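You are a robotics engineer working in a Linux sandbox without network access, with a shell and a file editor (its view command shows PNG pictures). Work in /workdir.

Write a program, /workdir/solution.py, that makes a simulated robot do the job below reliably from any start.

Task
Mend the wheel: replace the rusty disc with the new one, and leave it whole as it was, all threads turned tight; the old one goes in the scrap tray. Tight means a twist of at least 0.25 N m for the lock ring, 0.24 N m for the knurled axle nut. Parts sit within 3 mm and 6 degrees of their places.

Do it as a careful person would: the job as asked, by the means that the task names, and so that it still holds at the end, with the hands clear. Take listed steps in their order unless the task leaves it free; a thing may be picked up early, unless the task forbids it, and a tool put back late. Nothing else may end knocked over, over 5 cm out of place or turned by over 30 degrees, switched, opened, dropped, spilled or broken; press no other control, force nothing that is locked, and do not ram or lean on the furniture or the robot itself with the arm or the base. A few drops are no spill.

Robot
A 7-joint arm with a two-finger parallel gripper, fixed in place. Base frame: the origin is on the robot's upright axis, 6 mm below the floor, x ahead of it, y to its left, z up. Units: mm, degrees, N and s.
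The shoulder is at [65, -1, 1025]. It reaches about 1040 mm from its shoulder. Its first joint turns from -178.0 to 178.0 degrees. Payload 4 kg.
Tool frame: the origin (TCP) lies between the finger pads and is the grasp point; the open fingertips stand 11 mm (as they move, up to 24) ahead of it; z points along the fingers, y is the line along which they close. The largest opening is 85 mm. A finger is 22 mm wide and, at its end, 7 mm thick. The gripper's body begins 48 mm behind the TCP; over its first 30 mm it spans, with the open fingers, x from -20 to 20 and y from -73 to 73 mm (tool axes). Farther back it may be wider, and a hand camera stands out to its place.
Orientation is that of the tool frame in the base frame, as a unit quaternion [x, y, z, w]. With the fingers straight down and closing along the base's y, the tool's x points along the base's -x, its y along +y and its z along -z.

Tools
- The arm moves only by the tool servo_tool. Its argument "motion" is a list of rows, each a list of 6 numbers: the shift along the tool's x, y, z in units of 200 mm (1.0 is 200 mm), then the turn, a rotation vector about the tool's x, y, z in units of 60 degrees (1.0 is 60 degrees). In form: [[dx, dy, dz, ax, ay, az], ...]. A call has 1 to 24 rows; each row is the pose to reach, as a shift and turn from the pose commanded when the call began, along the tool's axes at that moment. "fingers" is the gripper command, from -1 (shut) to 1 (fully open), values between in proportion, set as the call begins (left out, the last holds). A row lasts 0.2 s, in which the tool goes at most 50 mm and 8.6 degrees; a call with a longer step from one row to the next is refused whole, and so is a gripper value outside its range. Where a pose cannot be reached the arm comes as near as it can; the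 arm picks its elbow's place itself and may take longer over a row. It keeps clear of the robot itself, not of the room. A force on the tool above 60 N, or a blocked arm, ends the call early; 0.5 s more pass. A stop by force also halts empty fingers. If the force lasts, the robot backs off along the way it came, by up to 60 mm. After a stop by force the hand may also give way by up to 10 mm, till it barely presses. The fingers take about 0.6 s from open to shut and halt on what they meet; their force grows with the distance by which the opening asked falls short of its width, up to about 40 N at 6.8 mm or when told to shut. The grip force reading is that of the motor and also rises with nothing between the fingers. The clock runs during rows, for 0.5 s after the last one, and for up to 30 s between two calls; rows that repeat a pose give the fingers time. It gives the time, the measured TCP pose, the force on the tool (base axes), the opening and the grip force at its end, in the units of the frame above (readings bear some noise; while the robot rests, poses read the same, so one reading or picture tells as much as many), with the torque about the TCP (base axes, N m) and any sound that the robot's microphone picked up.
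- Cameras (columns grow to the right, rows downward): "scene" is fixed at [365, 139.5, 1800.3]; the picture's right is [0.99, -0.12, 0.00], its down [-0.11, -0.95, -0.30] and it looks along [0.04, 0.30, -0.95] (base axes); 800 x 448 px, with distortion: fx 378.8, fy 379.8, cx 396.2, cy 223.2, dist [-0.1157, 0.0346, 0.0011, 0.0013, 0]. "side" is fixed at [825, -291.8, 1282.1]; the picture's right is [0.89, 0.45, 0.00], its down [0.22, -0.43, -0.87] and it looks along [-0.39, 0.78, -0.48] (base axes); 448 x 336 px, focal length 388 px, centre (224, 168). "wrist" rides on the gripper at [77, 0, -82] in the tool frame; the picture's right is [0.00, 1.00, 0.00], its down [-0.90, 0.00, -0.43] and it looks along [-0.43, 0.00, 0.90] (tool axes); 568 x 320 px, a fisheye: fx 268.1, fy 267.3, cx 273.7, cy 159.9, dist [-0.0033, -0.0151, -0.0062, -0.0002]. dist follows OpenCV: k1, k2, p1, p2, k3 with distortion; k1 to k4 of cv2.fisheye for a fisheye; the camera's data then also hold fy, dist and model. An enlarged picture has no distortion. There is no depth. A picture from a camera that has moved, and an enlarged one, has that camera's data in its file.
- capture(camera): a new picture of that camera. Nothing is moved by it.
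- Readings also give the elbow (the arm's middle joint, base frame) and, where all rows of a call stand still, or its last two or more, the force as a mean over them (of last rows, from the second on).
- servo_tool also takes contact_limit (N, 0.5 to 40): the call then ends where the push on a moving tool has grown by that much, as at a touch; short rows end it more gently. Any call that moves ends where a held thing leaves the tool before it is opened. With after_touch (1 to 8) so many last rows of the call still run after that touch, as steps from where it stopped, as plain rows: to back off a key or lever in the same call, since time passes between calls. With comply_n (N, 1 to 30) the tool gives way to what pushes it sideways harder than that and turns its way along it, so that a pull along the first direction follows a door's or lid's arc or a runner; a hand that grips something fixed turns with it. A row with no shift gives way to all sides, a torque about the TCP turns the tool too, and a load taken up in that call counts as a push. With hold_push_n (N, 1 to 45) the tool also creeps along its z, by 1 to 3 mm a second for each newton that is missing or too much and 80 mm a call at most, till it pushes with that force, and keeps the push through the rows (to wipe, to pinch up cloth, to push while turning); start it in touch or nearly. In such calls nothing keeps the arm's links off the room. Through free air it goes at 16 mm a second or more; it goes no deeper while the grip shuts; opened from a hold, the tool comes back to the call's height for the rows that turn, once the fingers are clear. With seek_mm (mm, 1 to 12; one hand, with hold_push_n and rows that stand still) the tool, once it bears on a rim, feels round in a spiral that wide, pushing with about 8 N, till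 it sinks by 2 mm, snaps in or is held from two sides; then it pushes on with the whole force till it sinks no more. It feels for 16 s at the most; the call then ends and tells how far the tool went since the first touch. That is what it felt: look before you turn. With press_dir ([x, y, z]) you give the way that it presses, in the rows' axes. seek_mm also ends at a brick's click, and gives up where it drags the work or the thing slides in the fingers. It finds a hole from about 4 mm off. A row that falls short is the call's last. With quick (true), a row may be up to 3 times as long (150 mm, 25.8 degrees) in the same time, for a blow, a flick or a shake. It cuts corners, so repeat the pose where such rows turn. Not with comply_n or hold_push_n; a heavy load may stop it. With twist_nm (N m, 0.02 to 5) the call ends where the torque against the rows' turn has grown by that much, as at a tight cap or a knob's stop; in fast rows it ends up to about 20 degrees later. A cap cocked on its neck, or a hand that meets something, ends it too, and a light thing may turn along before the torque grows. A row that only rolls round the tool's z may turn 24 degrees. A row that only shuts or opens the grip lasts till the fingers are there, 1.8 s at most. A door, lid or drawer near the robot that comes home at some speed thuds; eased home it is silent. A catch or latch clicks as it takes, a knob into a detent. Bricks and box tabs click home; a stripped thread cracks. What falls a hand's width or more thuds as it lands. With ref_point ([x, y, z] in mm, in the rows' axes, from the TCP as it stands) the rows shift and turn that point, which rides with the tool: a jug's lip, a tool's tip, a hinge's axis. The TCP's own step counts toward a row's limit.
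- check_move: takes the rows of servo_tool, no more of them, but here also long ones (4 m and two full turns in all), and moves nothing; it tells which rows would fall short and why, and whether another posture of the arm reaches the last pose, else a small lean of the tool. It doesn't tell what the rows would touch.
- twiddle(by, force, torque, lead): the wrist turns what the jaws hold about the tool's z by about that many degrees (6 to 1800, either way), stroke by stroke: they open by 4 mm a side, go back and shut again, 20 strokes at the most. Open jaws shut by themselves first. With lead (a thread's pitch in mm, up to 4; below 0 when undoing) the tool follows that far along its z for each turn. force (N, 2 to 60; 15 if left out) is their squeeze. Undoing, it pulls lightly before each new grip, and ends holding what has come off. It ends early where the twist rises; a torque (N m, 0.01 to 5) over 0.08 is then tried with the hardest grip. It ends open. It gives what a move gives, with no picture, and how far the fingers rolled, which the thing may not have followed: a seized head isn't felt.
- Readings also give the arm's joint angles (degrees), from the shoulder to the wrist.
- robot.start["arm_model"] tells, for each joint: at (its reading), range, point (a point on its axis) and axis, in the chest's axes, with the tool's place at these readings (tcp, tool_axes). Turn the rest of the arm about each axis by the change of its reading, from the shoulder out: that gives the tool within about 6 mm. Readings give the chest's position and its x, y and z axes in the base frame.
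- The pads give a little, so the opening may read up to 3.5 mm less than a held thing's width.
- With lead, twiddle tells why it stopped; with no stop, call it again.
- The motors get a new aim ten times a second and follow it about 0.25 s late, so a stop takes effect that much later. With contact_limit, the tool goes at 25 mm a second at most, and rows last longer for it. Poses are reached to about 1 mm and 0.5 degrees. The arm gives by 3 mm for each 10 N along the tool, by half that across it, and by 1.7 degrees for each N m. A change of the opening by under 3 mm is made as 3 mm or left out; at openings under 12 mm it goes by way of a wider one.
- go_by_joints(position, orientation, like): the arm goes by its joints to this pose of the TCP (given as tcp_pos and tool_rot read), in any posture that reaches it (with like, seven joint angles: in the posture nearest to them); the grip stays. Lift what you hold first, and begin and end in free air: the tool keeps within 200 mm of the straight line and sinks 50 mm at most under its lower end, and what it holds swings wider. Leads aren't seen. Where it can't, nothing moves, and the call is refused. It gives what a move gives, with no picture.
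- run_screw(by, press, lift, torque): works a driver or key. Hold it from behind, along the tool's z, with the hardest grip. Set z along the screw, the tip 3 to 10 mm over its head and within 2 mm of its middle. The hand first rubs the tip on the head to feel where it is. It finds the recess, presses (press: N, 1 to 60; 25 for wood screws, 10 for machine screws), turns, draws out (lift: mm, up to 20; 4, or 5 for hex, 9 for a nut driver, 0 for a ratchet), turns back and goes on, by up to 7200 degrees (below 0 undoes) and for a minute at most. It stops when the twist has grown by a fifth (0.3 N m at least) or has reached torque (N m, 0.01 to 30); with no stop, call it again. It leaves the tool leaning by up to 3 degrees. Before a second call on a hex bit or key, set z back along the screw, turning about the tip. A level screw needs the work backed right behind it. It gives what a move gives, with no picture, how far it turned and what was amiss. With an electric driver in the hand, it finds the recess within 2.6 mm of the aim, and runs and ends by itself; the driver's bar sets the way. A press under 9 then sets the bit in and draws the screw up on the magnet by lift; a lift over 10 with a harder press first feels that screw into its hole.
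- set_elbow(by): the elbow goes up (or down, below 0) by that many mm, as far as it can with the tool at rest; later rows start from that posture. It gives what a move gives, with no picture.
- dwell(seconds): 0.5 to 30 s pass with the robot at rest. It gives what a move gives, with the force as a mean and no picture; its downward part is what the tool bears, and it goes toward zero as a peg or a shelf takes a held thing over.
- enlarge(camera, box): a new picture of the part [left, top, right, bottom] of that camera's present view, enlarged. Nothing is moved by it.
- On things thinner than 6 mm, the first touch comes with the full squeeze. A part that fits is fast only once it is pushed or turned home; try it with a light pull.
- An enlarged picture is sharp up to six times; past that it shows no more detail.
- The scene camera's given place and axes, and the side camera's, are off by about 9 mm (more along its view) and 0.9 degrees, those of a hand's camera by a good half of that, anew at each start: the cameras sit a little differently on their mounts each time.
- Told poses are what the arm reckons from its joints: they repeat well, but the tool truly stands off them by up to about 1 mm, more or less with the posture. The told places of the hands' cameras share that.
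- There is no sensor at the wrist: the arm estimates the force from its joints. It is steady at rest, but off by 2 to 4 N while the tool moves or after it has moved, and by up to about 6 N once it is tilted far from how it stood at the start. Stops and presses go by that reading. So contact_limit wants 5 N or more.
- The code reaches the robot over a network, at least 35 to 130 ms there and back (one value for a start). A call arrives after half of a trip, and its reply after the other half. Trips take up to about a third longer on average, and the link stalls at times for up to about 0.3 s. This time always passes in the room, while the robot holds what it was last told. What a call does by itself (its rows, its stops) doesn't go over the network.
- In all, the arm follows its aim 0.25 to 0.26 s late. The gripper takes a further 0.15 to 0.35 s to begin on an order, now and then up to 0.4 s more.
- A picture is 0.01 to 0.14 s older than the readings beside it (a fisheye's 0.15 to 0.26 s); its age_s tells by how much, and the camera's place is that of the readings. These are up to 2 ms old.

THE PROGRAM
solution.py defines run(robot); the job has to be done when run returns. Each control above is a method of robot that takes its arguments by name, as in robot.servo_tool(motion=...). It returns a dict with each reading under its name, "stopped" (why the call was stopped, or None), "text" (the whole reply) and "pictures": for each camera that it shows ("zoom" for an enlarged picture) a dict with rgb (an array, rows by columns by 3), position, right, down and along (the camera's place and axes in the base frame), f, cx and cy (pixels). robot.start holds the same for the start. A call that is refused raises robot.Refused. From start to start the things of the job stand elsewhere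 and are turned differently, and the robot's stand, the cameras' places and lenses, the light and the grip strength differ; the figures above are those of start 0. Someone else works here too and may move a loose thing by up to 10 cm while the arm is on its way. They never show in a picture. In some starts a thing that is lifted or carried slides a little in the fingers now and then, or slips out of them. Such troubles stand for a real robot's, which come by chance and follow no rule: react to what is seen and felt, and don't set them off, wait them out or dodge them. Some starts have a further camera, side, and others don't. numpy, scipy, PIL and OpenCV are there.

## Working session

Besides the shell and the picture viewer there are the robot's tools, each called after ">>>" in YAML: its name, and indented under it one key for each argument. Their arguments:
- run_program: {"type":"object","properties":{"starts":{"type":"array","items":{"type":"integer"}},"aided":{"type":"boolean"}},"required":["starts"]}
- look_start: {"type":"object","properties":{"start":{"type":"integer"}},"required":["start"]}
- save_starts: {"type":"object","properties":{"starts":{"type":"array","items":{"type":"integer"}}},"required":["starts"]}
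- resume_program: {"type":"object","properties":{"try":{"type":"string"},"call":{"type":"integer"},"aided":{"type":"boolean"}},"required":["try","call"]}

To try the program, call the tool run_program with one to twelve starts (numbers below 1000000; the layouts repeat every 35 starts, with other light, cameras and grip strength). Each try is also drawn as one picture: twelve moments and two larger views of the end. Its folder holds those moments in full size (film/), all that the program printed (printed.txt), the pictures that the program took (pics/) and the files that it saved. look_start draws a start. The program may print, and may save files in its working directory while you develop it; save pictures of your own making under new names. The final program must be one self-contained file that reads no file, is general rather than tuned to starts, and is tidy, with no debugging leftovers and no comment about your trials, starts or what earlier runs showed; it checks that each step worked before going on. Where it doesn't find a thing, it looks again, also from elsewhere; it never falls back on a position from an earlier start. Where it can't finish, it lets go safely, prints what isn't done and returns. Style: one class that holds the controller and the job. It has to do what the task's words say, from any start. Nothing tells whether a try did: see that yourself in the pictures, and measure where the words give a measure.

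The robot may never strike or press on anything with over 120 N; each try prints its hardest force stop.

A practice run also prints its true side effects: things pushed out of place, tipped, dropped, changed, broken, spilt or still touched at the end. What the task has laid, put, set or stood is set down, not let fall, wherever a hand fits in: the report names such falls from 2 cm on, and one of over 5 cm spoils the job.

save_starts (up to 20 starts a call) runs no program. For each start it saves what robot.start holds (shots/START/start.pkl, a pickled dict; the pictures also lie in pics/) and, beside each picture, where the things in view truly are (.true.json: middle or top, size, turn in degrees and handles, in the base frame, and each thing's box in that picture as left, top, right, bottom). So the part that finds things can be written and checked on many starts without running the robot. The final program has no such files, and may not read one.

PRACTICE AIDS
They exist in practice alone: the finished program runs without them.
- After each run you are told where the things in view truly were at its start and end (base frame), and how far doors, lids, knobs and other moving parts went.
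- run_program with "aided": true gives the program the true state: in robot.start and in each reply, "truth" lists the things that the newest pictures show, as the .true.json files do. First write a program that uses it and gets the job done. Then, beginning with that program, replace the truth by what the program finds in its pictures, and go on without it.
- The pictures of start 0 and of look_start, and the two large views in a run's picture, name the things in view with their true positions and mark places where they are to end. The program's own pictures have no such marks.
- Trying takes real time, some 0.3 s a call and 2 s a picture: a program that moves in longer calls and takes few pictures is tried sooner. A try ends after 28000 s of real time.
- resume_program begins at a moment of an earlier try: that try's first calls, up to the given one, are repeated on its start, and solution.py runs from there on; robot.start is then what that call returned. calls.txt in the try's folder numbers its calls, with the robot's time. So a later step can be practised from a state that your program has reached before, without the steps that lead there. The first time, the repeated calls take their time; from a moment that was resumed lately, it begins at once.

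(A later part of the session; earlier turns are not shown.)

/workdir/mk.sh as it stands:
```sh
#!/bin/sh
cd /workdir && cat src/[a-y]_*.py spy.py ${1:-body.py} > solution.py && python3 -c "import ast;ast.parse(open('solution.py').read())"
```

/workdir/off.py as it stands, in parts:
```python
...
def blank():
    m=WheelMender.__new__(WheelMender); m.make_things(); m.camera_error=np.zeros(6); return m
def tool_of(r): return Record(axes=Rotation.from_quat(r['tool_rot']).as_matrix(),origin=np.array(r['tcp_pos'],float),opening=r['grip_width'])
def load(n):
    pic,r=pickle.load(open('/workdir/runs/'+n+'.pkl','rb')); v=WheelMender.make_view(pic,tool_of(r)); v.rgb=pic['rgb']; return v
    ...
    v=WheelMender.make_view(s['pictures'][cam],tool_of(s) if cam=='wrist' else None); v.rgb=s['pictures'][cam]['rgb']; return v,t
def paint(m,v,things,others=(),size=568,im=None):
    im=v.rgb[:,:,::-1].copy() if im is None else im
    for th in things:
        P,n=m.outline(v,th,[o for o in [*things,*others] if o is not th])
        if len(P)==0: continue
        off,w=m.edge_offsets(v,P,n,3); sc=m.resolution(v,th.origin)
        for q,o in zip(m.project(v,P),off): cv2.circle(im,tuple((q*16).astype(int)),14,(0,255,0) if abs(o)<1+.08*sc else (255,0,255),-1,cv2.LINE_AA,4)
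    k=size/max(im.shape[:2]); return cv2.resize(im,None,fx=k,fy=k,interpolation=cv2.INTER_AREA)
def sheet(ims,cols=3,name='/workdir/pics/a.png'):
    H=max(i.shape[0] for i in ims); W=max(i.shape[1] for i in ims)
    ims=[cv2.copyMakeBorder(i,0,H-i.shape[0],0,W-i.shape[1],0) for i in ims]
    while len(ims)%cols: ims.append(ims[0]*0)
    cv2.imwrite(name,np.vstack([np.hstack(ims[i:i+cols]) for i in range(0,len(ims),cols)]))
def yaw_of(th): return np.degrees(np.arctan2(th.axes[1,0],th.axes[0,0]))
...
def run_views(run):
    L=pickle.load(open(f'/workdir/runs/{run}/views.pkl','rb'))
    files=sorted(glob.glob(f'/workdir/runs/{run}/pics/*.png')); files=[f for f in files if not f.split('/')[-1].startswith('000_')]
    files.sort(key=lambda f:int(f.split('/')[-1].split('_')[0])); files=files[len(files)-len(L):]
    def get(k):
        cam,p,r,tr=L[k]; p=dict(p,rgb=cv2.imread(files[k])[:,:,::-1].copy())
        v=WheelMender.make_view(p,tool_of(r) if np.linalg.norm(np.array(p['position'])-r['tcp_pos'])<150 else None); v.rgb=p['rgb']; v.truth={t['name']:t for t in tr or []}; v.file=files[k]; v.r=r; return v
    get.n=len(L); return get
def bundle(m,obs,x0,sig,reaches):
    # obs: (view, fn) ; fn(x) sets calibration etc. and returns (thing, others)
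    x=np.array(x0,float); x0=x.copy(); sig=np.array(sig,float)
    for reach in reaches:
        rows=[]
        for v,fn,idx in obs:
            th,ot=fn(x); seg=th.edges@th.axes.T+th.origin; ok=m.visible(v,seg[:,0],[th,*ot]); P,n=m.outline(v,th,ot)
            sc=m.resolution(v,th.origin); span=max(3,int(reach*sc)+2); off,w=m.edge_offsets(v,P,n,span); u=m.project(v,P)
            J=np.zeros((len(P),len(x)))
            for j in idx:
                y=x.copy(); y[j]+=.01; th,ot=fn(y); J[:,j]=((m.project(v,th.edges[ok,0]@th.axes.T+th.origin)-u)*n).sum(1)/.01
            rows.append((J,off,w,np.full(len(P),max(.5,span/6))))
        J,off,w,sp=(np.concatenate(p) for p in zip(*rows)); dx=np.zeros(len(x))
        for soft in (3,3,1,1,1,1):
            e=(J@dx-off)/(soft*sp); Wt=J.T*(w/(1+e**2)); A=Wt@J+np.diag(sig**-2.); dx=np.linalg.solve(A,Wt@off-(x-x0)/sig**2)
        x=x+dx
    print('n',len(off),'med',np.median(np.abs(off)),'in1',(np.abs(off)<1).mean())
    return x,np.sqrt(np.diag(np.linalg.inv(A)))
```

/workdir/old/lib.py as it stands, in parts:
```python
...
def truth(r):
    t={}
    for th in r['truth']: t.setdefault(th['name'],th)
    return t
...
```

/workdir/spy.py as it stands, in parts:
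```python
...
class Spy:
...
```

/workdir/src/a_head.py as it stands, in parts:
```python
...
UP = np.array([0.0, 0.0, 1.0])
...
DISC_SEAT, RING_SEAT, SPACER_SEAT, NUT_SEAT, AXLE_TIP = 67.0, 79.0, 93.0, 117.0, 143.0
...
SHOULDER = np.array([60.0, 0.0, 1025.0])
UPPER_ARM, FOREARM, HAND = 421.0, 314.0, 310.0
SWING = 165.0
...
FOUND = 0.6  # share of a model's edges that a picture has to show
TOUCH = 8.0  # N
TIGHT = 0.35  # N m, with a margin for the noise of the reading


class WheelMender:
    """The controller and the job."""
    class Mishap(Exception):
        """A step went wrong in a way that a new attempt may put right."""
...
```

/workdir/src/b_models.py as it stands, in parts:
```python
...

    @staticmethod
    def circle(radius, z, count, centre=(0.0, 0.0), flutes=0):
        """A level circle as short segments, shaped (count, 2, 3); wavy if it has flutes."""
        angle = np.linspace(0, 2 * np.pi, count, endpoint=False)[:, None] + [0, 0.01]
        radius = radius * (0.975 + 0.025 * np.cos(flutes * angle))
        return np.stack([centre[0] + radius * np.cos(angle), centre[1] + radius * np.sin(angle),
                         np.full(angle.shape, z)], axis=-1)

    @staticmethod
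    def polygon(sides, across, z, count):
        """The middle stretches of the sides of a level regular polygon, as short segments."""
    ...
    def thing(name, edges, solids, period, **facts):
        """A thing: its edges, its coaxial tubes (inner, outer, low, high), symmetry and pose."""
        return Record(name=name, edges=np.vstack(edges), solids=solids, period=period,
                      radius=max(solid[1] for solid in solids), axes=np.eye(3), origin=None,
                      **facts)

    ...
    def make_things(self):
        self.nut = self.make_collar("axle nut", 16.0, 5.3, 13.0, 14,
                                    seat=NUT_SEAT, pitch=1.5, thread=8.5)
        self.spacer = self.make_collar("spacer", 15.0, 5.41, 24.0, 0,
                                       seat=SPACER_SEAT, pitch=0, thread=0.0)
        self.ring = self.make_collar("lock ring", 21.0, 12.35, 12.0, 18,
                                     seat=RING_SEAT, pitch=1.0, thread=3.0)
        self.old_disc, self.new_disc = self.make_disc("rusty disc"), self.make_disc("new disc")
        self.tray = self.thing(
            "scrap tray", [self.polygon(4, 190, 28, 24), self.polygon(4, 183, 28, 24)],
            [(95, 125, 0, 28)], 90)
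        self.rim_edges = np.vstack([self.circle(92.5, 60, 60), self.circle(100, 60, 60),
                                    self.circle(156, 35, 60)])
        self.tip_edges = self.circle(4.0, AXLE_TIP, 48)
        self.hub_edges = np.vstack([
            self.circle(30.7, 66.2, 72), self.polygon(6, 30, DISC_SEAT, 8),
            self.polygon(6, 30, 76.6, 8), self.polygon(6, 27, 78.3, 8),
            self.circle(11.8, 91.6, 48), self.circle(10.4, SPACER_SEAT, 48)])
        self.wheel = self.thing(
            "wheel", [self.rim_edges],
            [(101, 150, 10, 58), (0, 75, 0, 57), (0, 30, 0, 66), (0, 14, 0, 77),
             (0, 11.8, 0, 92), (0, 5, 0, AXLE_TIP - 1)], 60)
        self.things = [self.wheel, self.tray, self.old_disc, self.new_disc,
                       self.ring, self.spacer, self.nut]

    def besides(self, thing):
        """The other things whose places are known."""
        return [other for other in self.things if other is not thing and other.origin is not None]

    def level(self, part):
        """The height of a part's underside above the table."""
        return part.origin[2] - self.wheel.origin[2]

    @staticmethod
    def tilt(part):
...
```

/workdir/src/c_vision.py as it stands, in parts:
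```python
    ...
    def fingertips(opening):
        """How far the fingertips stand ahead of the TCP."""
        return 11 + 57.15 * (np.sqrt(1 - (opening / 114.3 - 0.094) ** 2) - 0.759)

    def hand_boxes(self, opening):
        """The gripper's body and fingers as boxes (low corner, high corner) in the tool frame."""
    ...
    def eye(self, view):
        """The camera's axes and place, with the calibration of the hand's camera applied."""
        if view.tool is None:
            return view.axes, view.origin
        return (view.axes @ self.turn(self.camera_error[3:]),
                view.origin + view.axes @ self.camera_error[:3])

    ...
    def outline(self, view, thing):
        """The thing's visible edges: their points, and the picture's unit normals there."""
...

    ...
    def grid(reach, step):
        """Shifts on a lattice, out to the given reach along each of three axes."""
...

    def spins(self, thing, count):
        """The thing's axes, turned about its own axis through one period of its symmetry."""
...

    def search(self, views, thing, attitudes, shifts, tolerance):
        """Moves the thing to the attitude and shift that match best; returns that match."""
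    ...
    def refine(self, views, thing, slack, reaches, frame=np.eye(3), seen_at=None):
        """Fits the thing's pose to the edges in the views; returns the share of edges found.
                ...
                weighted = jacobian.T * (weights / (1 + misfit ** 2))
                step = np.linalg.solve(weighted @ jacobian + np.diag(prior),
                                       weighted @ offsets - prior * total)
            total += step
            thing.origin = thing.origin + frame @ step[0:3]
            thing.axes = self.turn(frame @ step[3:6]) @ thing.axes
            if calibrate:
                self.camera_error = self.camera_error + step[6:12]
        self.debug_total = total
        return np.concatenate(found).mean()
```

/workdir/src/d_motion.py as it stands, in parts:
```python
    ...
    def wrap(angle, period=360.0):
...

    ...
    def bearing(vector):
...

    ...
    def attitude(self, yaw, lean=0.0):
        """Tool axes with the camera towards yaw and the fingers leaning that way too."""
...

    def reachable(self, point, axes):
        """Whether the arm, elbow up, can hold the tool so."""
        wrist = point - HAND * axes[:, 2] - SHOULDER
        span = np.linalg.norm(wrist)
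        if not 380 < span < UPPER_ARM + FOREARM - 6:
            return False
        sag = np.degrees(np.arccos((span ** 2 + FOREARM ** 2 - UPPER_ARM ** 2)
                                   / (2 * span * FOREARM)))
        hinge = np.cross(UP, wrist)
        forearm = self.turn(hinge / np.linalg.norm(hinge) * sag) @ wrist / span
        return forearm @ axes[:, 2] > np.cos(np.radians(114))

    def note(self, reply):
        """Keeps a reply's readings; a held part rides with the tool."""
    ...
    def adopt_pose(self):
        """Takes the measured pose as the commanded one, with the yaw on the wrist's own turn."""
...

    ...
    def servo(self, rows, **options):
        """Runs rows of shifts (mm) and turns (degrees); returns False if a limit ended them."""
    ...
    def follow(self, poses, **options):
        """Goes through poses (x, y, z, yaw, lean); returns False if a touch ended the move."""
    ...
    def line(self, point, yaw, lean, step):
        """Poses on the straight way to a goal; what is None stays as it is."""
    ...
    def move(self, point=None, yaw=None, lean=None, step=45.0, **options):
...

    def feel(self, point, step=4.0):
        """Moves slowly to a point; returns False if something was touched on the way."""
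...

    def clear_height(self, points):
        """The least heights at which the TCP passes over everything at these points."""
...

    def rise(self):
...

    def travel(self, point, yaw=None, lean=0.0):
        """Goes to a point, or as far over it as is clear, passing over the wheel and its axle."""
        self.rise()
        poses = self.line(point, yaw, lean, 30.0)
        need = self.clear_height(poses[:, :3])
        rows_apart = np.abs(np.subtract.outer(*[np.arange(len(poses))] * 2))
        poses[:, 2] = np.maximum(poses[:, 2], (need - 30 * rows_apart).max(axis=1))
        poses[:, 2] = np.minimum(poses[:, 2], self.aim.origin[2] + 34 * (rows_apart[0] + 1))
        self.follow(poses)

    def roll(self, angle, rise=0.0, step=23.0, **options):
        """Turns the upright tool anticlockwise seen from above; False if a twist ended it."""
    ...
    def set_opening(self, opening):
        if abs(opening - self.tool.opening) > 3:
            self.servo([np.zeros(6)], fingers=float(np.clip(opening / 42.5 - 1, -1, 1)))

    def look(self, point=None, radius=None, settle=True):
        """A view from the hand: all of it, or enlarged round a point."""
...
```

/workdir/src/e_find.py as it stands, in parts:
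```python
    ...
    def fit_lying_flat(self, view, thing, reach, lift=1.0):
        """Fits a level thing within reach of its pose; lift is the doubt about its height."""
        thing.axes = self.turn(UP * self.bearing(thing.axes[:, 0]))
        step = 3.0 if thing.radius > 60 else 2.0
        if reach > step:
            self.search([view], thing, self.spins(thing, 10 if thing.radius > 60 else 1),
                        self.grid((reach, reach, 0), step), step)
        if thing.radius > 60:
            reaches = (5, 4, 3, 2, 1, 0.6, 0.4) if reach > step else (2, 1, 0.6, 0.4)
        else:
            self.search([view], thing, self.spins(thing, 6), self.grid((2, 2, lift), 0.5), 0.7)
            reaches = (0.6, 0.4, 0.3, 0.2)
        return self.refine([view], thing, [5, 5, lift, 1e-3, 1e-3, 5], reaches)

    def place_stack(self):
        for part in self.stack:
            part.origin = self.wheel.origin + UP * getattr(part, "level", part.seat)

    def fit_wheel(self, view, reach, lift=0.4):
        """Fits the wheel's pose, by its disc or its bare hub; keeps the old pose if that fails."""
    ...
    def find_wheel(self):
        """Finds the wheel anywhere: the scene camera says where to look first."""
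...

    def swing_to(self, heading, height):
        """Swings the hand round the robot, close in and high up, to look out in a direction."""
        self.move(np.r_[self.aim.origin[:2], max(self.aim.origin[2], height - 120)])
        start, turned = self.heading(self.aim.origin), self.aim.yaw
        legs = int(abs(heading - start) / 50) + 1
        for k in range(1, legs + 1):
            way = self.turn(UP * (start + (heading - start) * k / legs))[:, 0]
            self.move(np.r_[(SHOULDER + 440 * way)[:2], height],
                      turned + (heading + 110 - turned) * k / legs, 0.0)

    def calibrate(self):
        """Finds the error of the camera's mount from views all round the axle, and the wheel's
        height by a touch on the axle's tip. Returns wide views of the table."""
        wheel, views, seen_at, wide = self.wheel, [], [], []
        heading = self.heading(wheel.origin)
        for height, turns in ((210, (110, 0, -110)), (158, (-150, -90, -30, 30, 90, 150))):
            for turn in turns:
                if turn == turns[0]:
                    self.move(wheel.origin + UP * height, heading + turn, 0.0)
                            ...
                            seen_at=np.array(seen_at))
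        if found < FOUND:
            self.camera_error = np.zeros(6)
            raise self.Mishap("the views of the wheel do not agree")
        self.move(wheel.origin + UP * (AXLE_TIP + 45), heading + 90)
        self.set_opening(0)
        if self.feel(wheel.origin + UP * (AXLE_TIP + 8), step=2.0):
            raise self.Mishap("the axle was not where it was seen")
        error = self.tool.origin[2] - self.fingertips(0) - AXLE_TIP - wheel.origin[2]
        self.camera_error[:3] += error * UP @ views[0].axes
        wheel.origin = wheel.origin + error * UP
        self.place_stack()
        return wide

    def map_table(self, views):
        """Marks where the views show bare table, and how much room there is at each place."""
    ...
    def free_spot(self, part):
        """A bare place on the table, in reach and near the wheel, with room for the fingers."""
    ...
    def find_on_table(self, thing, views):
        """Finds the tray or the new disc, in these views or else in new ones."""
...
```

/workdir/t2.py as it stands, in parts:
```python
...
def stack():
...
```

```bash
cd /workdir; python3 - <<'E'
s=open('off.py').read()
s=s.replace("def paint(m,v,things,others=(),size=568,im=None):","def paint(m,v,things,size=568,im=None):").replace("P,n=m.outline(v,th,[o for o in [*things,*others] if o is not th])","P,n=m.outline(v,th)")
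s=s[:s.index('def bundle')]
s=s.replace("m.camera_error=np.zeros(6); return m","m.camera_error=np.zeros(6); m.stack=[m.old_disc,m.ring,m.spacer,m.nut]; m.held=m.hold=m.table=None; return m")
open('off.py','w').write(s)
E
mkdir -p old; mv t?.py x_*.npy old/ 2>/dev/null
cat > t1.py <<'E'
from off import *
for run in ['18','6','30','34','26']:
    g=run_views('015_start'+run); m=blank()
    ce,st=pickle.load(open(f'runs/015_start{run}/state.pkl','rb')); m.camera_error=ce
    m.wheel.axes,m.wheel.origin=st[0]; m.place_stack()
    ims=[]; out=[]
    for k in (4,6,8,10,11,12,13,14,15):
        v=g(k); m.wheel.axes,m.wheel.origin=st[0]
        ok=m.fit_wheel(v,0,2); out.append(round(yaw_of(m.wheel),1))
        ims.append(paint(m,v,[m.wheel],400))
    print(run,yaw_of(Record(axes=st[0][0])),out,v.truth['rusty disc']['yaw']%60,v.truth['rear scooter wheel']['yaw']%60,ce)
    if run=='18': sheet(ims)
E
python3 t1.py
```

```text
18 32.03925057498565 [np.float64(34.7), np.float64(34.7), np.float64(34.7), np.float64(34.7), np.float64(34.7), np.float64(31.2), np.float64(34.6), np.float64(34.7), np.float64(31.4)] 34.0 35.0 [-6.73 -3.67  1.14 -0.2   0.26 -0.28]
6 54.946404938504344 [np.float64(55.0), np.float64(55.0), np.float64(54.9), np.float64(54.9), np.float64(54.9), np.float64(55.0), np.float64(55.0), np.float64(54.9), np.float64(54.9)] 55.0 55.0 [-1.24 -3.82 -0.29 -0.23 -0.27  0.1 ]
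30 6.798375274176527 [np.float64(6.8), np.float64(6.8), np.float64(6.8), np.float64(6.8), np.float64(6.8), np.float64(6.8), np.float64(6.8), np.float64(6.8), np.float64(6.8)] 7.0 7.0 [-0.91 -0.5   1.17 -0.63 -0.15  0.32]
34 24.330174063979 [np.float64(24.3), np.float64(24.3), np.float64(24.3), np.float64(24.3), np.float64(24.3), np.float64(24.4), np.float64(24.3), np.float64(24.3), np.float64(24.3)] 24.0 25.0 [ 2.7  -1.68  7.    0.09  0.16  0.09]
26 20.411046864656793 [np.float64(20.4), np.float64(20.4), np.float64(20.4), np.float64(20.4), np.float64(20.4), np.float64(20.4), np.float64(20.4), np.float64(20.4), np.float64(20.4)] 20.0 20.0 [-1.05 -2.41 -3.21 -0.2  -0.04 -0.35]
```

View /workdir/pics/a.png

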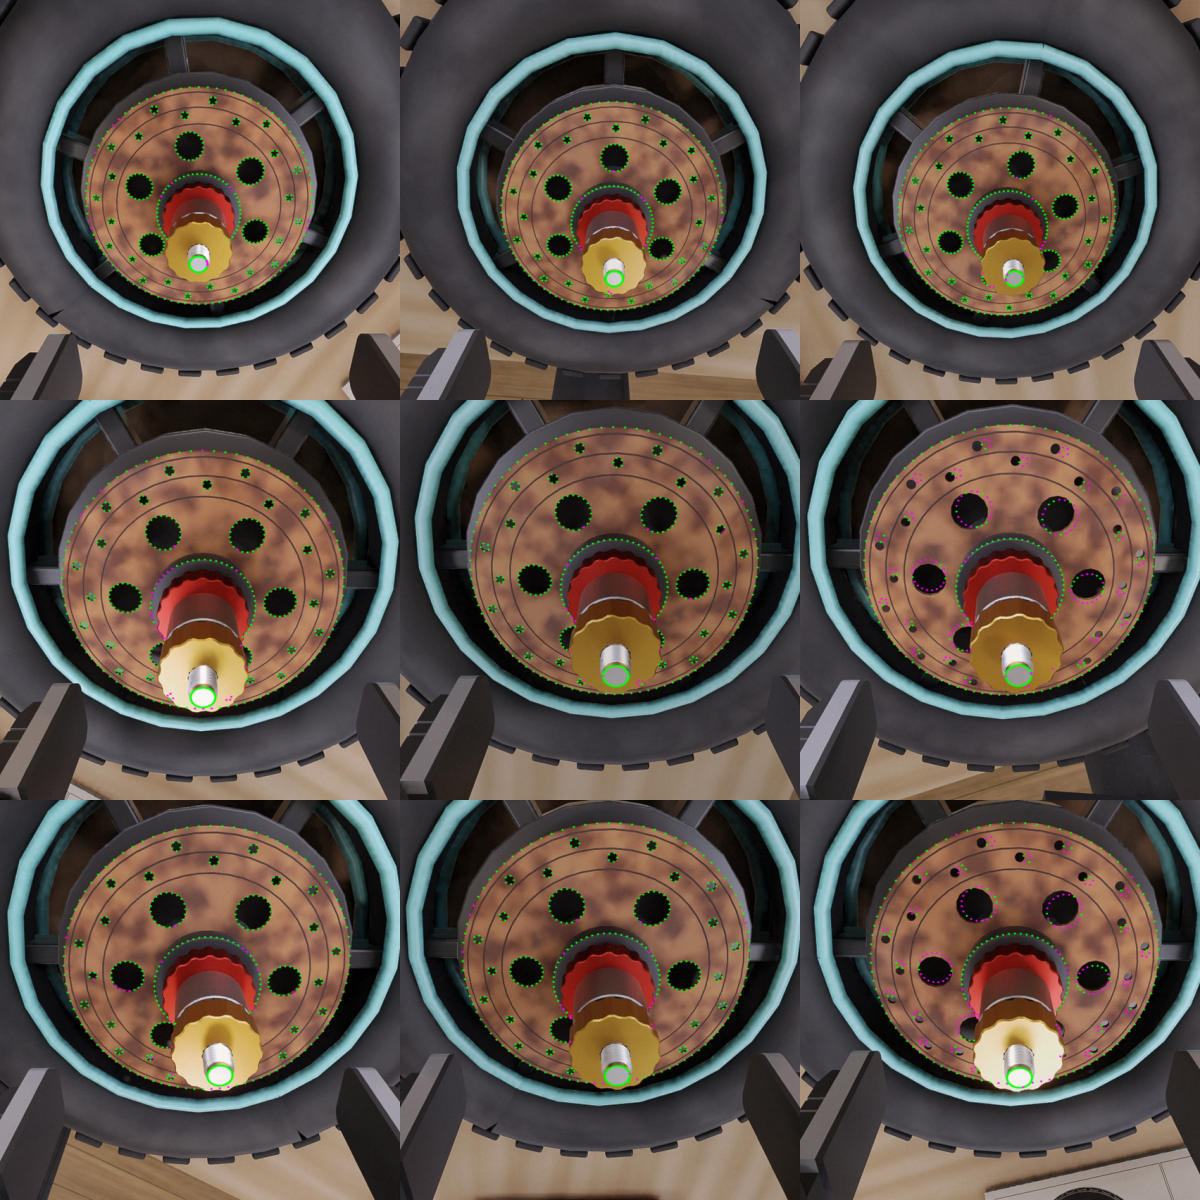

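```bash
cd /workdir; python3 - <<'E'
import re
def sub(f,a,b):
    s=open(f).read(); assert s.count(a)==1,(f,a,s.count(a)); open(f,'w').write(s.replace(a,b))
sub('src/c_vision.py',"        self.debug_total = total\n","")
sub('src/b_models.py','''    def level(self, part):
        """The height of a part's underside above the table."""
        return part.origin[2] - self.wheel.origin[2]

''','''    @staticmethod
    def middle(part):
        return part.origin + part.axes[:, 2] * part.height / 2

    def underside(self, part):
        """The height of a part's lowest point."""
        tilt = np.radians(self.tilt(part))
        return part.origin[2] + min(0, part.height * np.cos(tilt)) - part.radius * np.sin(tilt)

''')
sub('src/b_models.py','''                      radius=max(solid[1] for solid in solids), axes=np.eye(3), origin=None,
                      **facts)''','''                      radius=max(solid[1] for solid in solids), axes=np.eye(3), origin=None,
                      level=facts.get("seat"), lost=False, **facts)''')
sub('src/b_models.py','[(95, 125, 0, 28)], 90)','[(95, 125, 0, 28)], 90, height=28.0)')
sub('src/e_find.py','getattr(part, "level", part.seat)','part.level')
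sub('src/e_find.py','''            reaches = (5, 4, 3, 2, 1, 0.6, 0.4) if reach > step else (2, 1, 0.6, 0.4)
''','''            self.refine([view], thing, [5, 5, lift, 1e-3, 1e-3, 5],
                        (5, 4, 3, 2) if reach > step else (2, 1))
            self.search([view], thing, self.spins(thing, 40), np.zeros((1, 3)), 1.5)
            reaches = (2, 1, 0.6, 0.4)
''')
s=open('src/e_find.py').read()
a=s.index('    def swing_to'); b=s.index('    def calibrate')
s=s[:a]+'''    def swing_to(self, heading, height):
        """Brings the hand close in and high up, elbow up, to look out in a direction."""
        self.move(np.r_[self.aim.origin[:2], max(self.aim.origin[2], height - 140)])
        point = np.r_[(SHOULDER + 440 * self.turn(UP * heading)[:, 0])[:2], height]
        axes = Rotation.from_matrix(self.attitude(heading + 110))
        self.note(self.robot.go_by_joints(position=point.tolist(),
                                          orientation=axes.as_quat().tolist(),
                                          like=[heading, 20, 0, 85, 0, 75, 110]))
        self.adopt_pose()

'''+s[b:]
open('src/e_find.py','w').write(s)
sub('src/e_find.py',"error = self.tool.origin[2] - self.fingertips(0) - AXLE_TIP - wheel.origin[2]","error = self.tool.origin[2] + PAD_GIVE - self.fingertips(0) - AXLE_TIP - wheel.origin[2]")
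sub('src/a_head.py',"TOUCH = 8.0  # N\n","TOUCH = 8.0  # N\nPAD_GIVE = 1.0  # how far the fingertips yield at such a touch\n")
sub('src/d_motion.py','''        self.follow(poses)

    def roll''','''        for pose in poses:
            pose[:3] = self.within_reach(pose[:3], self.attitude(*pose[3:]))
        self.follow(poses)

    def roll''')
sub('src/d_motion.py','''    def reachable(self''','''    @staticmethod
    def within_reach(point, axes):
        """The point, or if it is too far for the tool held so, the nearest one at its height."""
        wrist = point - HAND * axes[:, 2] - SHOULDER
        limit = np.sqrt((UPPER_ARM + FOREARM - 6) ** 2 - wrist[2] ** 2)
        return point - np.r_[wrist[:2], 0] * max(0, 1 - limit / np.linalg.norm(wrist[:2]))

    def reachable(self''')
sub('src/d_motion.py','''        if abs(opening - self.tool.opening) > 3:''','''        if abs(min(opening, 85) - self.tool.opening) > 3:''')
sub('src/d_motion.py','''        self.rise()
        poses = self.line(point, yaw, lean, 30.0)
''','''        self.rise()
        poses = self.line(self.within_reach(point, self.attitude(yaw, lean)), yaw, lean, 30.0)
''')
sub('src/d_motion.py','def travel(self, point, yaw=None, lean=0.0):','def travel(self, point, yaw, lean=0.0):')
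E
cat > src/f_handle.py <<'E'

    # ---------------------------------------------------------------- handling

    def grip(self, part):
        """Shuts the fingers on a part, which from then on rides with the tool."""
        self.servo([np.zeros(6)], fingers=-1.0)
        if not part.width - 4.5 < self.tool.opening < part.width + 2:
            raise self.Mishap(f"the fingers missed the {part.name}")
        self.note_hold(part)

    def note_hold(self, part):
        self.held = part
        self.hold = Record(axes=self.tool.axes.T @ part.axes,
                           origin=(part.origin - self.tool.origin) @ self.tool.axes * [1, 0.3, 1])

    def release(self):
        part, self.held = self.held, None
        self.set_opening(part.width + 14)

    def upright_lean(self):
        """The lean of the tool at which the held part stands upright."""
        return np.degrees(np.arctan2(self.hold.axes[0, 2], -self.hold.axes[2, 2]))

    def fit_held(self):
        """Looks how the held part sits between the fingers."""
        part = self.held
        view, frame = self.look(self.middle(part), part.radius + 14), self.tool.axes
        attitudes = [self.turn(frame[:, 1] * tilt) @ axes
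                     for tilt in (0, -5, 5) for axes in self.spins(part, 6)]
        before = part.axes, part.origin
        for reach in (0, 6):
            part.axes, part.origin = before
            if reach:
                self.search([view], part, attitudes, self.grid((3, 0, reach), 0.75) @ frame.T, 0.8)
            found = self.refine([view], part, [3, 0.3, 3, 1, 5, 5], (1.5, 1, 0.6, 0.4, 0.3), frame)
            if found > FOUND + 0.1:
                break
        if found < FOUND:
            part.axes, part.origin = before
            return False
        self.note_hold(part)
        return True

    def clearance(self, point, axes, opening, part):
        """The least gap between the hand at a pose and the things other than a part."""
        boxes = np.vstack([self.hand_boxes(opening), [((20, -30, -125), (100, 30, -65))]])
        lattice = np.array(list(product((0, 0.5, 1), repeat=3)))
        points = (boxes[:, :1] + lattice * (boxes[:, 1:] - boxes[:, :1])).reshape(-1, 3)
        points, gaps = points @ axes.T + point, []
        for thing in self.besides(part):
            x, y, z = ((points - thing.origin) @ thing.axes).T
            off = np.hypot(x, y)
            gaps += [np.max([inner - off, off - outer, low - z, z - high], axis=0).min()
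                     for inner, outer, low, high in thing.solids]
        return min(gaps)

    def choose_pose(self, part, options):
        """Of the options (TCP, yaw, lean, cost), the one in reach that suits best."""
        best = None
        for point, yaw, lean, cost in options:
            axes, heading = self.attitude(yaw, lean), self.heading(point)
            turn = self.wrap(yaw - heading)
            above = np.r_[point[:2], max(point[2], self.clear_height(point))]
            if abs(turn) < SWING and self.reachable(point, axes) and self.reachable(above, axes):
                cost += 0.02 * abs(turn) - min(self.clearance(point, axes, part.width + 24, part), 25)
                if best is None or cost < best[0]:
                    best = cost, point, heading + turn, lean
        if best is None:
            raise self.Mishap(f"the place of the {part.name} is out of reach")
        return best[1:]

    def grip_point(self, part, axes):
        """The TCP at which the fingers, held so, take as much of a part's side as they can."""
        tip, slant = self.fingertips(part.width), axes[:, 0] @ part.axes[:, 2]
        corner = np.clip(-19 * slant, -8, 8)
        height = part.grip_from + 2 + (11 - abs(corner)) * abs(slant)
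        return part.origin + part.axes[:, 2] * height - axes @ [corner, 0, tip]

    def grip_options(self, part):
        heading = self.heading(part.origin)
        for turn, lean in product(range(-150, 151, 15), range(0, 46, 5)):
            axes = self.attitude(heading + turn, lean)
            yield self.grip_point(part, axes), heading + turn, lean, 30 * bool(lean) + lean

    def look_again(self, thing, aside=(0, 0, 0)):
        """Looks for a level thing where it was, and round about in case it was moved."""
        before = thing.axes, thing.origin
        if self.fit_lying_flat(self.look(self.middle(thing), thing.radius + 25), thing, 9) > FOUND:
            return
        thing.axes, thing.origin = before
        thing.lost = True
        raise self.Mishap(f"the {thing.name} is not where it was")

    def pick_up(self, part):
        """Takes a part from where it lies."""
        self.set_opening(85)
        point, yaw, lean = self.choose_pose(part, self.grip_options(part))
        self.travel(point, yaw, lean)
        self.look_again(part)
        axes = self.attitude(yaw, lean)
        self.move(self.grip_point(part, axes) + UP * (part.height + 12), step=20)
        self.look_again(part)
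        self.set_opening(part.width + 24)
        point = self.grip_point(part, axes)
        self.move(np.r_[point[:2], self.aim.origin[2]])
        if not self.feel(point):
            raise self.Mishap(f"the fingers met something on their way to the {part.name}")
        self.grip(part)
        self.rise()

    def set_down(self, part, spot):
        """Lowers the held part till it stands at a spot, lets go and checks that it does."""
        upright, heading, options = self.upright_lean(), self.heading(spot), []
        for turn, more in product(range(-150, 151, 15), range(0, 31, 3)):
            lean = np.clip(upright + more, -30, 45)
            point = spot - self.attitude(heading + turn, lean) @ self.hold.origin
            options.append((point, heading + turn, lean, 3 * more))
        point, yaw, lean = self.choose_pose(part, options)
        self.travel(point, yaw, lean)
        if self.feel(np.r_[point[:2], self.aim.origin[2] + spot[2] + 9 - self.underside(part)], 5):
            self.feel(point - UP * 4, step=1.5)
        gap = self.underside(part) - spot[2]
        print("== gap", part.name, gap)
        if gap > 10:
            raise self.Mishap(f"something is in the way of the {part.name}")
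        self.move(self.aim.origin + UP * 0.7)
        self.release()
        part.origin = np.r_[part.origin[:2], spot[2]]
        self.move(self.aim.origin + UP * 45, step=25, fingers=1.0)
        self.look_again(part)

    def park(self, part):
        self.set_down(part, self.free_spot(part))

    def scrap(self, part):
        """Lays the held disc in the tray, after a look past it at where the tray is now."""
        tray = self.tray
        yaw = self.heading(tray.origin) - 55
        self.travel(tray.origin + self.attitude(yaw) @ [-75, 125, -170], yaw)
        self.look_again(tray)
        self.set_down(part, tray.origin + UP * 4)
        self.rise()
        if np.abs((part.origin - tray.origin) @ tray.axes)[:2].max() > 25:
            raise self.Mishap(f"the {part.name} is not in the tray")
E
cat > src/g_axle.py <<'E'

    # ---------------------------------------------------------------- work on the axle

    def look_at_wheel(self):
        """Fits the wheel afresh, from where the hand is; returns the view."""
        view = self.look(self.wheel.origin + UP * 80, 80)
        if not self.fit_wheel(view, 20):
            self.wheel.lost = True
            raise self.Mishap("the wheel is not where it was")
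        return view

    def measure(self, part, doubt):
        """Looks at the wheel, and at the level of a part on it, known to within the doubt."""
        view = self.look_at_wheel()
        if part.radius < 60:
            view = self.look(self.middle(part), part.radius + 10 + doubt, settle=False)
        part.axes = self.turn(UP * self.bearing(part.axes[:, 0]))
        self.search([view], part, self.spins(part, 8) if part.radius < 60 else [self.wheel.axes],
                    self.grid((0, 0, doubt), 0.5), 0.7)
        found = self.refine([view], part, [0.15, 0.15, 2, 1e-3, 1e-3, 5], (0.6, 0.4, 0.3, 0.2))
        print("== level", part.name, round(part.origin[2] - self.wheel.origin[2], 2), round(found, 2), self.wheel.origin, round(self.bearing(self.wheel.axes[:, 0]), 1), round(self.bearing(part.axes[:, 0]), 1))
        if found < FOUND:
            self.place_stack()
            raise self.Mishap(f"the {part.name} was not seen on the axle")
        part.level = part.origin[2] - self.wheel.origin[2]
        self.place_stack()

    def axle_grip(self, part):
        """The TCP for a grip on the axle, with the palm clear of its tip."""
        point = self.grip_point(part, self.attitude(0))
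        return np.r_[point[:2], max(point[2], self.wheel.origin[2] + AXLE_TIP - 46.5)]

    def grip_on_axle(self, part, turn):
        """Grips a part on the axle, centred on what the camera sees, with the wrist so turned."""
        yaw = self.heading(self.wheel.origin) + turn
        if np.linalg.norm(self.aim.origin - self.axle_grip(part)) > 8:
            self.set_opening(85)
            self.travel(self.wheel.origin, yaw)
            self.measure(part, 6)
            self.set_opening(part.width + 14)
            self.move(self.wheel.origin + UP * (AXLE_TIP + 25))
            if not self.feel(self.axle_grip(part) + UP * 2, step=5):
                raise self.Mishap(f"the fingers met something on their way to the {part.name}")
        else:
            self.roll(yaw - self.aim.yaw)
        self.measure(part, 2.5)
        self.move(self.axle_grip(part), yaw, 0.0, step=3)
        self.grip(part)

    def take_off(self, part):
        """Undoes the top part of the stack, if it is threaded, and lifts it off the axle."""
        lead = part.pitch * 2 * SWING / 360
        for _ in range(14):
            self.grip_on_axle(part, -SWING if part.pitch else 0)
            if part.pitch:
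                self.roll(2 * SWING, rise=lead)
            part.level += lead
            if part.level > part.seat + part.thread - 1:
                here = self.aim.origin
                if self.move(here + UP * 7, step=1, contact_limit=TOUCH if part.pitch else 14):
                    self.stack.remove(part)
                    self.rise()
                    return
                self.move(here)
            self.release()
        raise self.Mishap(f"the {part.name} does not come off")

    def put_on(self, part):
        """Lowers the held part over the axle, to its seat or to the start of its thread."""
        wheel, disc = self.wheel, part.radius > 60
        if abs(self.upright_lean()) > 6:
            self.park(part)
            self.pick_up(part)
        yaw = self.heading(wheel.origin) - 45 * disc
        if disc:
            spin = self.bearing(part.axes[:, 0]) + yaw - self.aim.yaw
            yaw += self.wrap(self.bearing(wheel.axes[:, 0]) - spin, 60)
        hover = UP * (AXLE_TIP + 12)
        self.travel(wheel.origin + hover + self.attitude(yaw)
                    @ (([-70, 70, 0] if disc else [-25, 0, 0]) - self.hold.origin), yaw)
        print("== hold before", self.hold.origin, self.upright_lean())
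        if not self.fit_held():
            raise self.Mishap(f"the {part.name} could not be made out in the fingers")
        print("== hold after", self.hold.origin, self.upright_lean(), self.hold.axes[1, 2])
        self.look_at_wheel()
        print("== wheel", wheel.origin, self.bearing(wheel.axes[:, 0]))
        if disc:
            yaw += self.wrap(self.bearing(wheel.axes[:, 0]) - self.bearing(part.axes[:, 0]), 60)
        lean = self.upright_lean()
        centred = wheel.origin - self.attitude(yaw, lean) @ self.hold.origin
        self.move(centred + hover, yaw, lean, step=20)
        entry = part.seat + part.thread
        lowest = max(entry - 2.5, wheel.origin[2] + AXLE_TIP - 46.5 - centred[2])
        if self.feel(centred + UP * (lowest + 6), step=3):
            self.feel(centred + UP * lowest, step=1)
        part.level = part.origin[2] - wheel.origin[2]
        print("== depth", part.name, part.level, lowest)
        if part.level > max(entry, lowest) + 3:
            raise self.Mishap(f"the {part.name} did not go down the axle")
        self.release()
        self.stack.append(part)
        part.level = entry
        if disc:
            self.move(wheel.origin + UP * 160, lean=0.0, step=25)
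        else:
            self.move(self.axle_grip(part), lean=0.0)
        self.measure(part, 3)
        if part.level > entry + 1.2:
            raise self.Mishap(f"the {part.name} has not gone home")

    def tighten(self, part):
        """Screws a part down, stroke by stroke, till it is on its seat and resists the turn."""
        lead, at_seat = part.pitch * 2 * SWING / 360, 0
        for _ in range(16):
            self.grip_on_axle(part, SWING)
            left = part.level - part.seat
            at_seat += left < 0.5
            if left > lead + 0.5:
                free = self.roll(-2 * SWING, rise=-lead, twist_nm=TIGHT)
            else:
                free = all(self.roll(-0.6 * SWING, rise=-0.3 * min(lead, max(left, 0)), step=4.5,
                                     twist_nm=TIGHT) for _ in range(3))
            firm = not free and not self.roll(-24, step=2, twist_nm=TIGHT - 0.05)
            part.level = max(part.seat, part.origin[2] - self.wheel.origin[2])
            self.release()
            if firm or at_seat == 3:
                self.measure(part, 2.5)
                if part.level < part.seat + 0.8:
                    return
        raise self.Mishap(f"the {part.name} does not get tight")
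E
cat > src/h_job.py <<'E'

    # ---------------------------------------------------------------- the job

    def back_off(self):
        """Gets the hand clear after a mishap; a part still on the axle is left there."""
        self.adopt_pose()
        if self.held in self.stack:
            self.release()
        elif not self.held:
            self.set_opening(min(85, self.tool.opening + 14))
        if self.wheel.origin is not None:
            self.rise()

    def insist(self, step, *arguments, attempts=4):
        """Does a step, afresh after each mishap."""
        for left in reversed(range(attempts)):
            try:
                return step(*arguments)
            except self.Mishap as mishap:
                if not left:
                    raise
                print(f"Trying again: {mishap}.")
                self.back_off()

    def transfer(self, part, place):
        if part.lost:
            raise RuntimeError("lost")
        if not self.held:
            self.take_off(part) if part in self.stack else self.pick_up(part)
        place(part)

    def survey(self):
        self.find_wheel()
        views = self.calibrate()
        self.rise()
        self.find_on_table(self.tray, views)
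        self.find_on_table(self.new_disc, views)
        self.map_table(views)

    def mend(self):
        self.insist(self.survey)
        for part in (self.nut, self.spacer, self.ring):
            self.insist(self.transfer, part, self.park)
        self.insist(self.transfer, self.old_disc, self.scrap)
        for part in (self.new_disc, self.ring, self.spacer, self.nut):
            self.insist(self.transfer, part, self.put_on)
            if part.pitch:
                self.insist(self.tighten, part)
        self.rise()
E
cat > body.py <<'E'

def run(robot):
    import traceback
    spy = Spy(robot); m = WheelMender(spy)
    try:
        m.mend(); print('DONE')
    except Exception as e:
        traceback.print_exc(); print('FAILED', e)
        try:
            for k in range(2):
                spy.capture(camera='scene'); spy.capture(camera='wrist'); spy.dwell(seconds=1)
            m.back_off()
        except Exception as e: print(e)
    print('cpu', _time.process_time(), 'cal', m.camera_error)
    pickle.dump((m.camera_error, [(t.axes, t.origin) for t in m.things]), open('state.pkl', 'wb'))
    for t in spy.truth.values(): print(t)
E
./mk.sh; python3 t1.py
```

```text
18 32.03925057498565 [np.float64(34.7), np.float64(34.7), np.float64(34.7), np.float64(34.7), np.float64(34.7), np.float64(34.7), np.float64(34.6), np.float64(34.7), np.float64(34.7)] 34.0 35.0 [-6.73 -3.67  1.14 -0.2   0.26 -0.28]
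6 54.946404938504344 [np.float64(55.0), np.float64(55.0), np.float64(54.9), np.float64(54.9), np.float64(54.9), np.float64(55.0), np.float64(55.0), np.float64(54.9), np.float64(54.9)] 55.0 55.0 [-1.24 -3.82 -0.29 -0.23 -0.27  0.1 ]
30 6.798375274176527 [np.float64(6.8), np.float64(6.8), np.float64(6.8), np.float64(6.8), np.float64(6.8), np.float64(6.8), np.float64(6.8), np.float64(6.8), np.float64(6.8)] 7.0 7.0 [-0.91 -0.5   1.17 -0.63 -0.15  0.32]
34 24.330174063979 [np.float64(24.3), np.float64(24.3), np.float64(24.3), np.float64(24.3), np.float64(24.3), np.float64(24.4), np.float64(24.3), np.float64(24.3), np.float64(24.3)] 24.0 25.0 [ 2.7  -1.68  7.    0.09  0.16  0.09]
26 20.411046864656793 [np.float64(20.4), np.float64(20.4), np.float64(20.4), np.float64(20.4), np.float64(20.4), np.float64(20.4), np.float64(20.4), np.float64(20.4), np.float64(20.4)] 20.0 20.0 [-1.05 -2.41 -3.21 -0.2  -0.04 -0.35]
```

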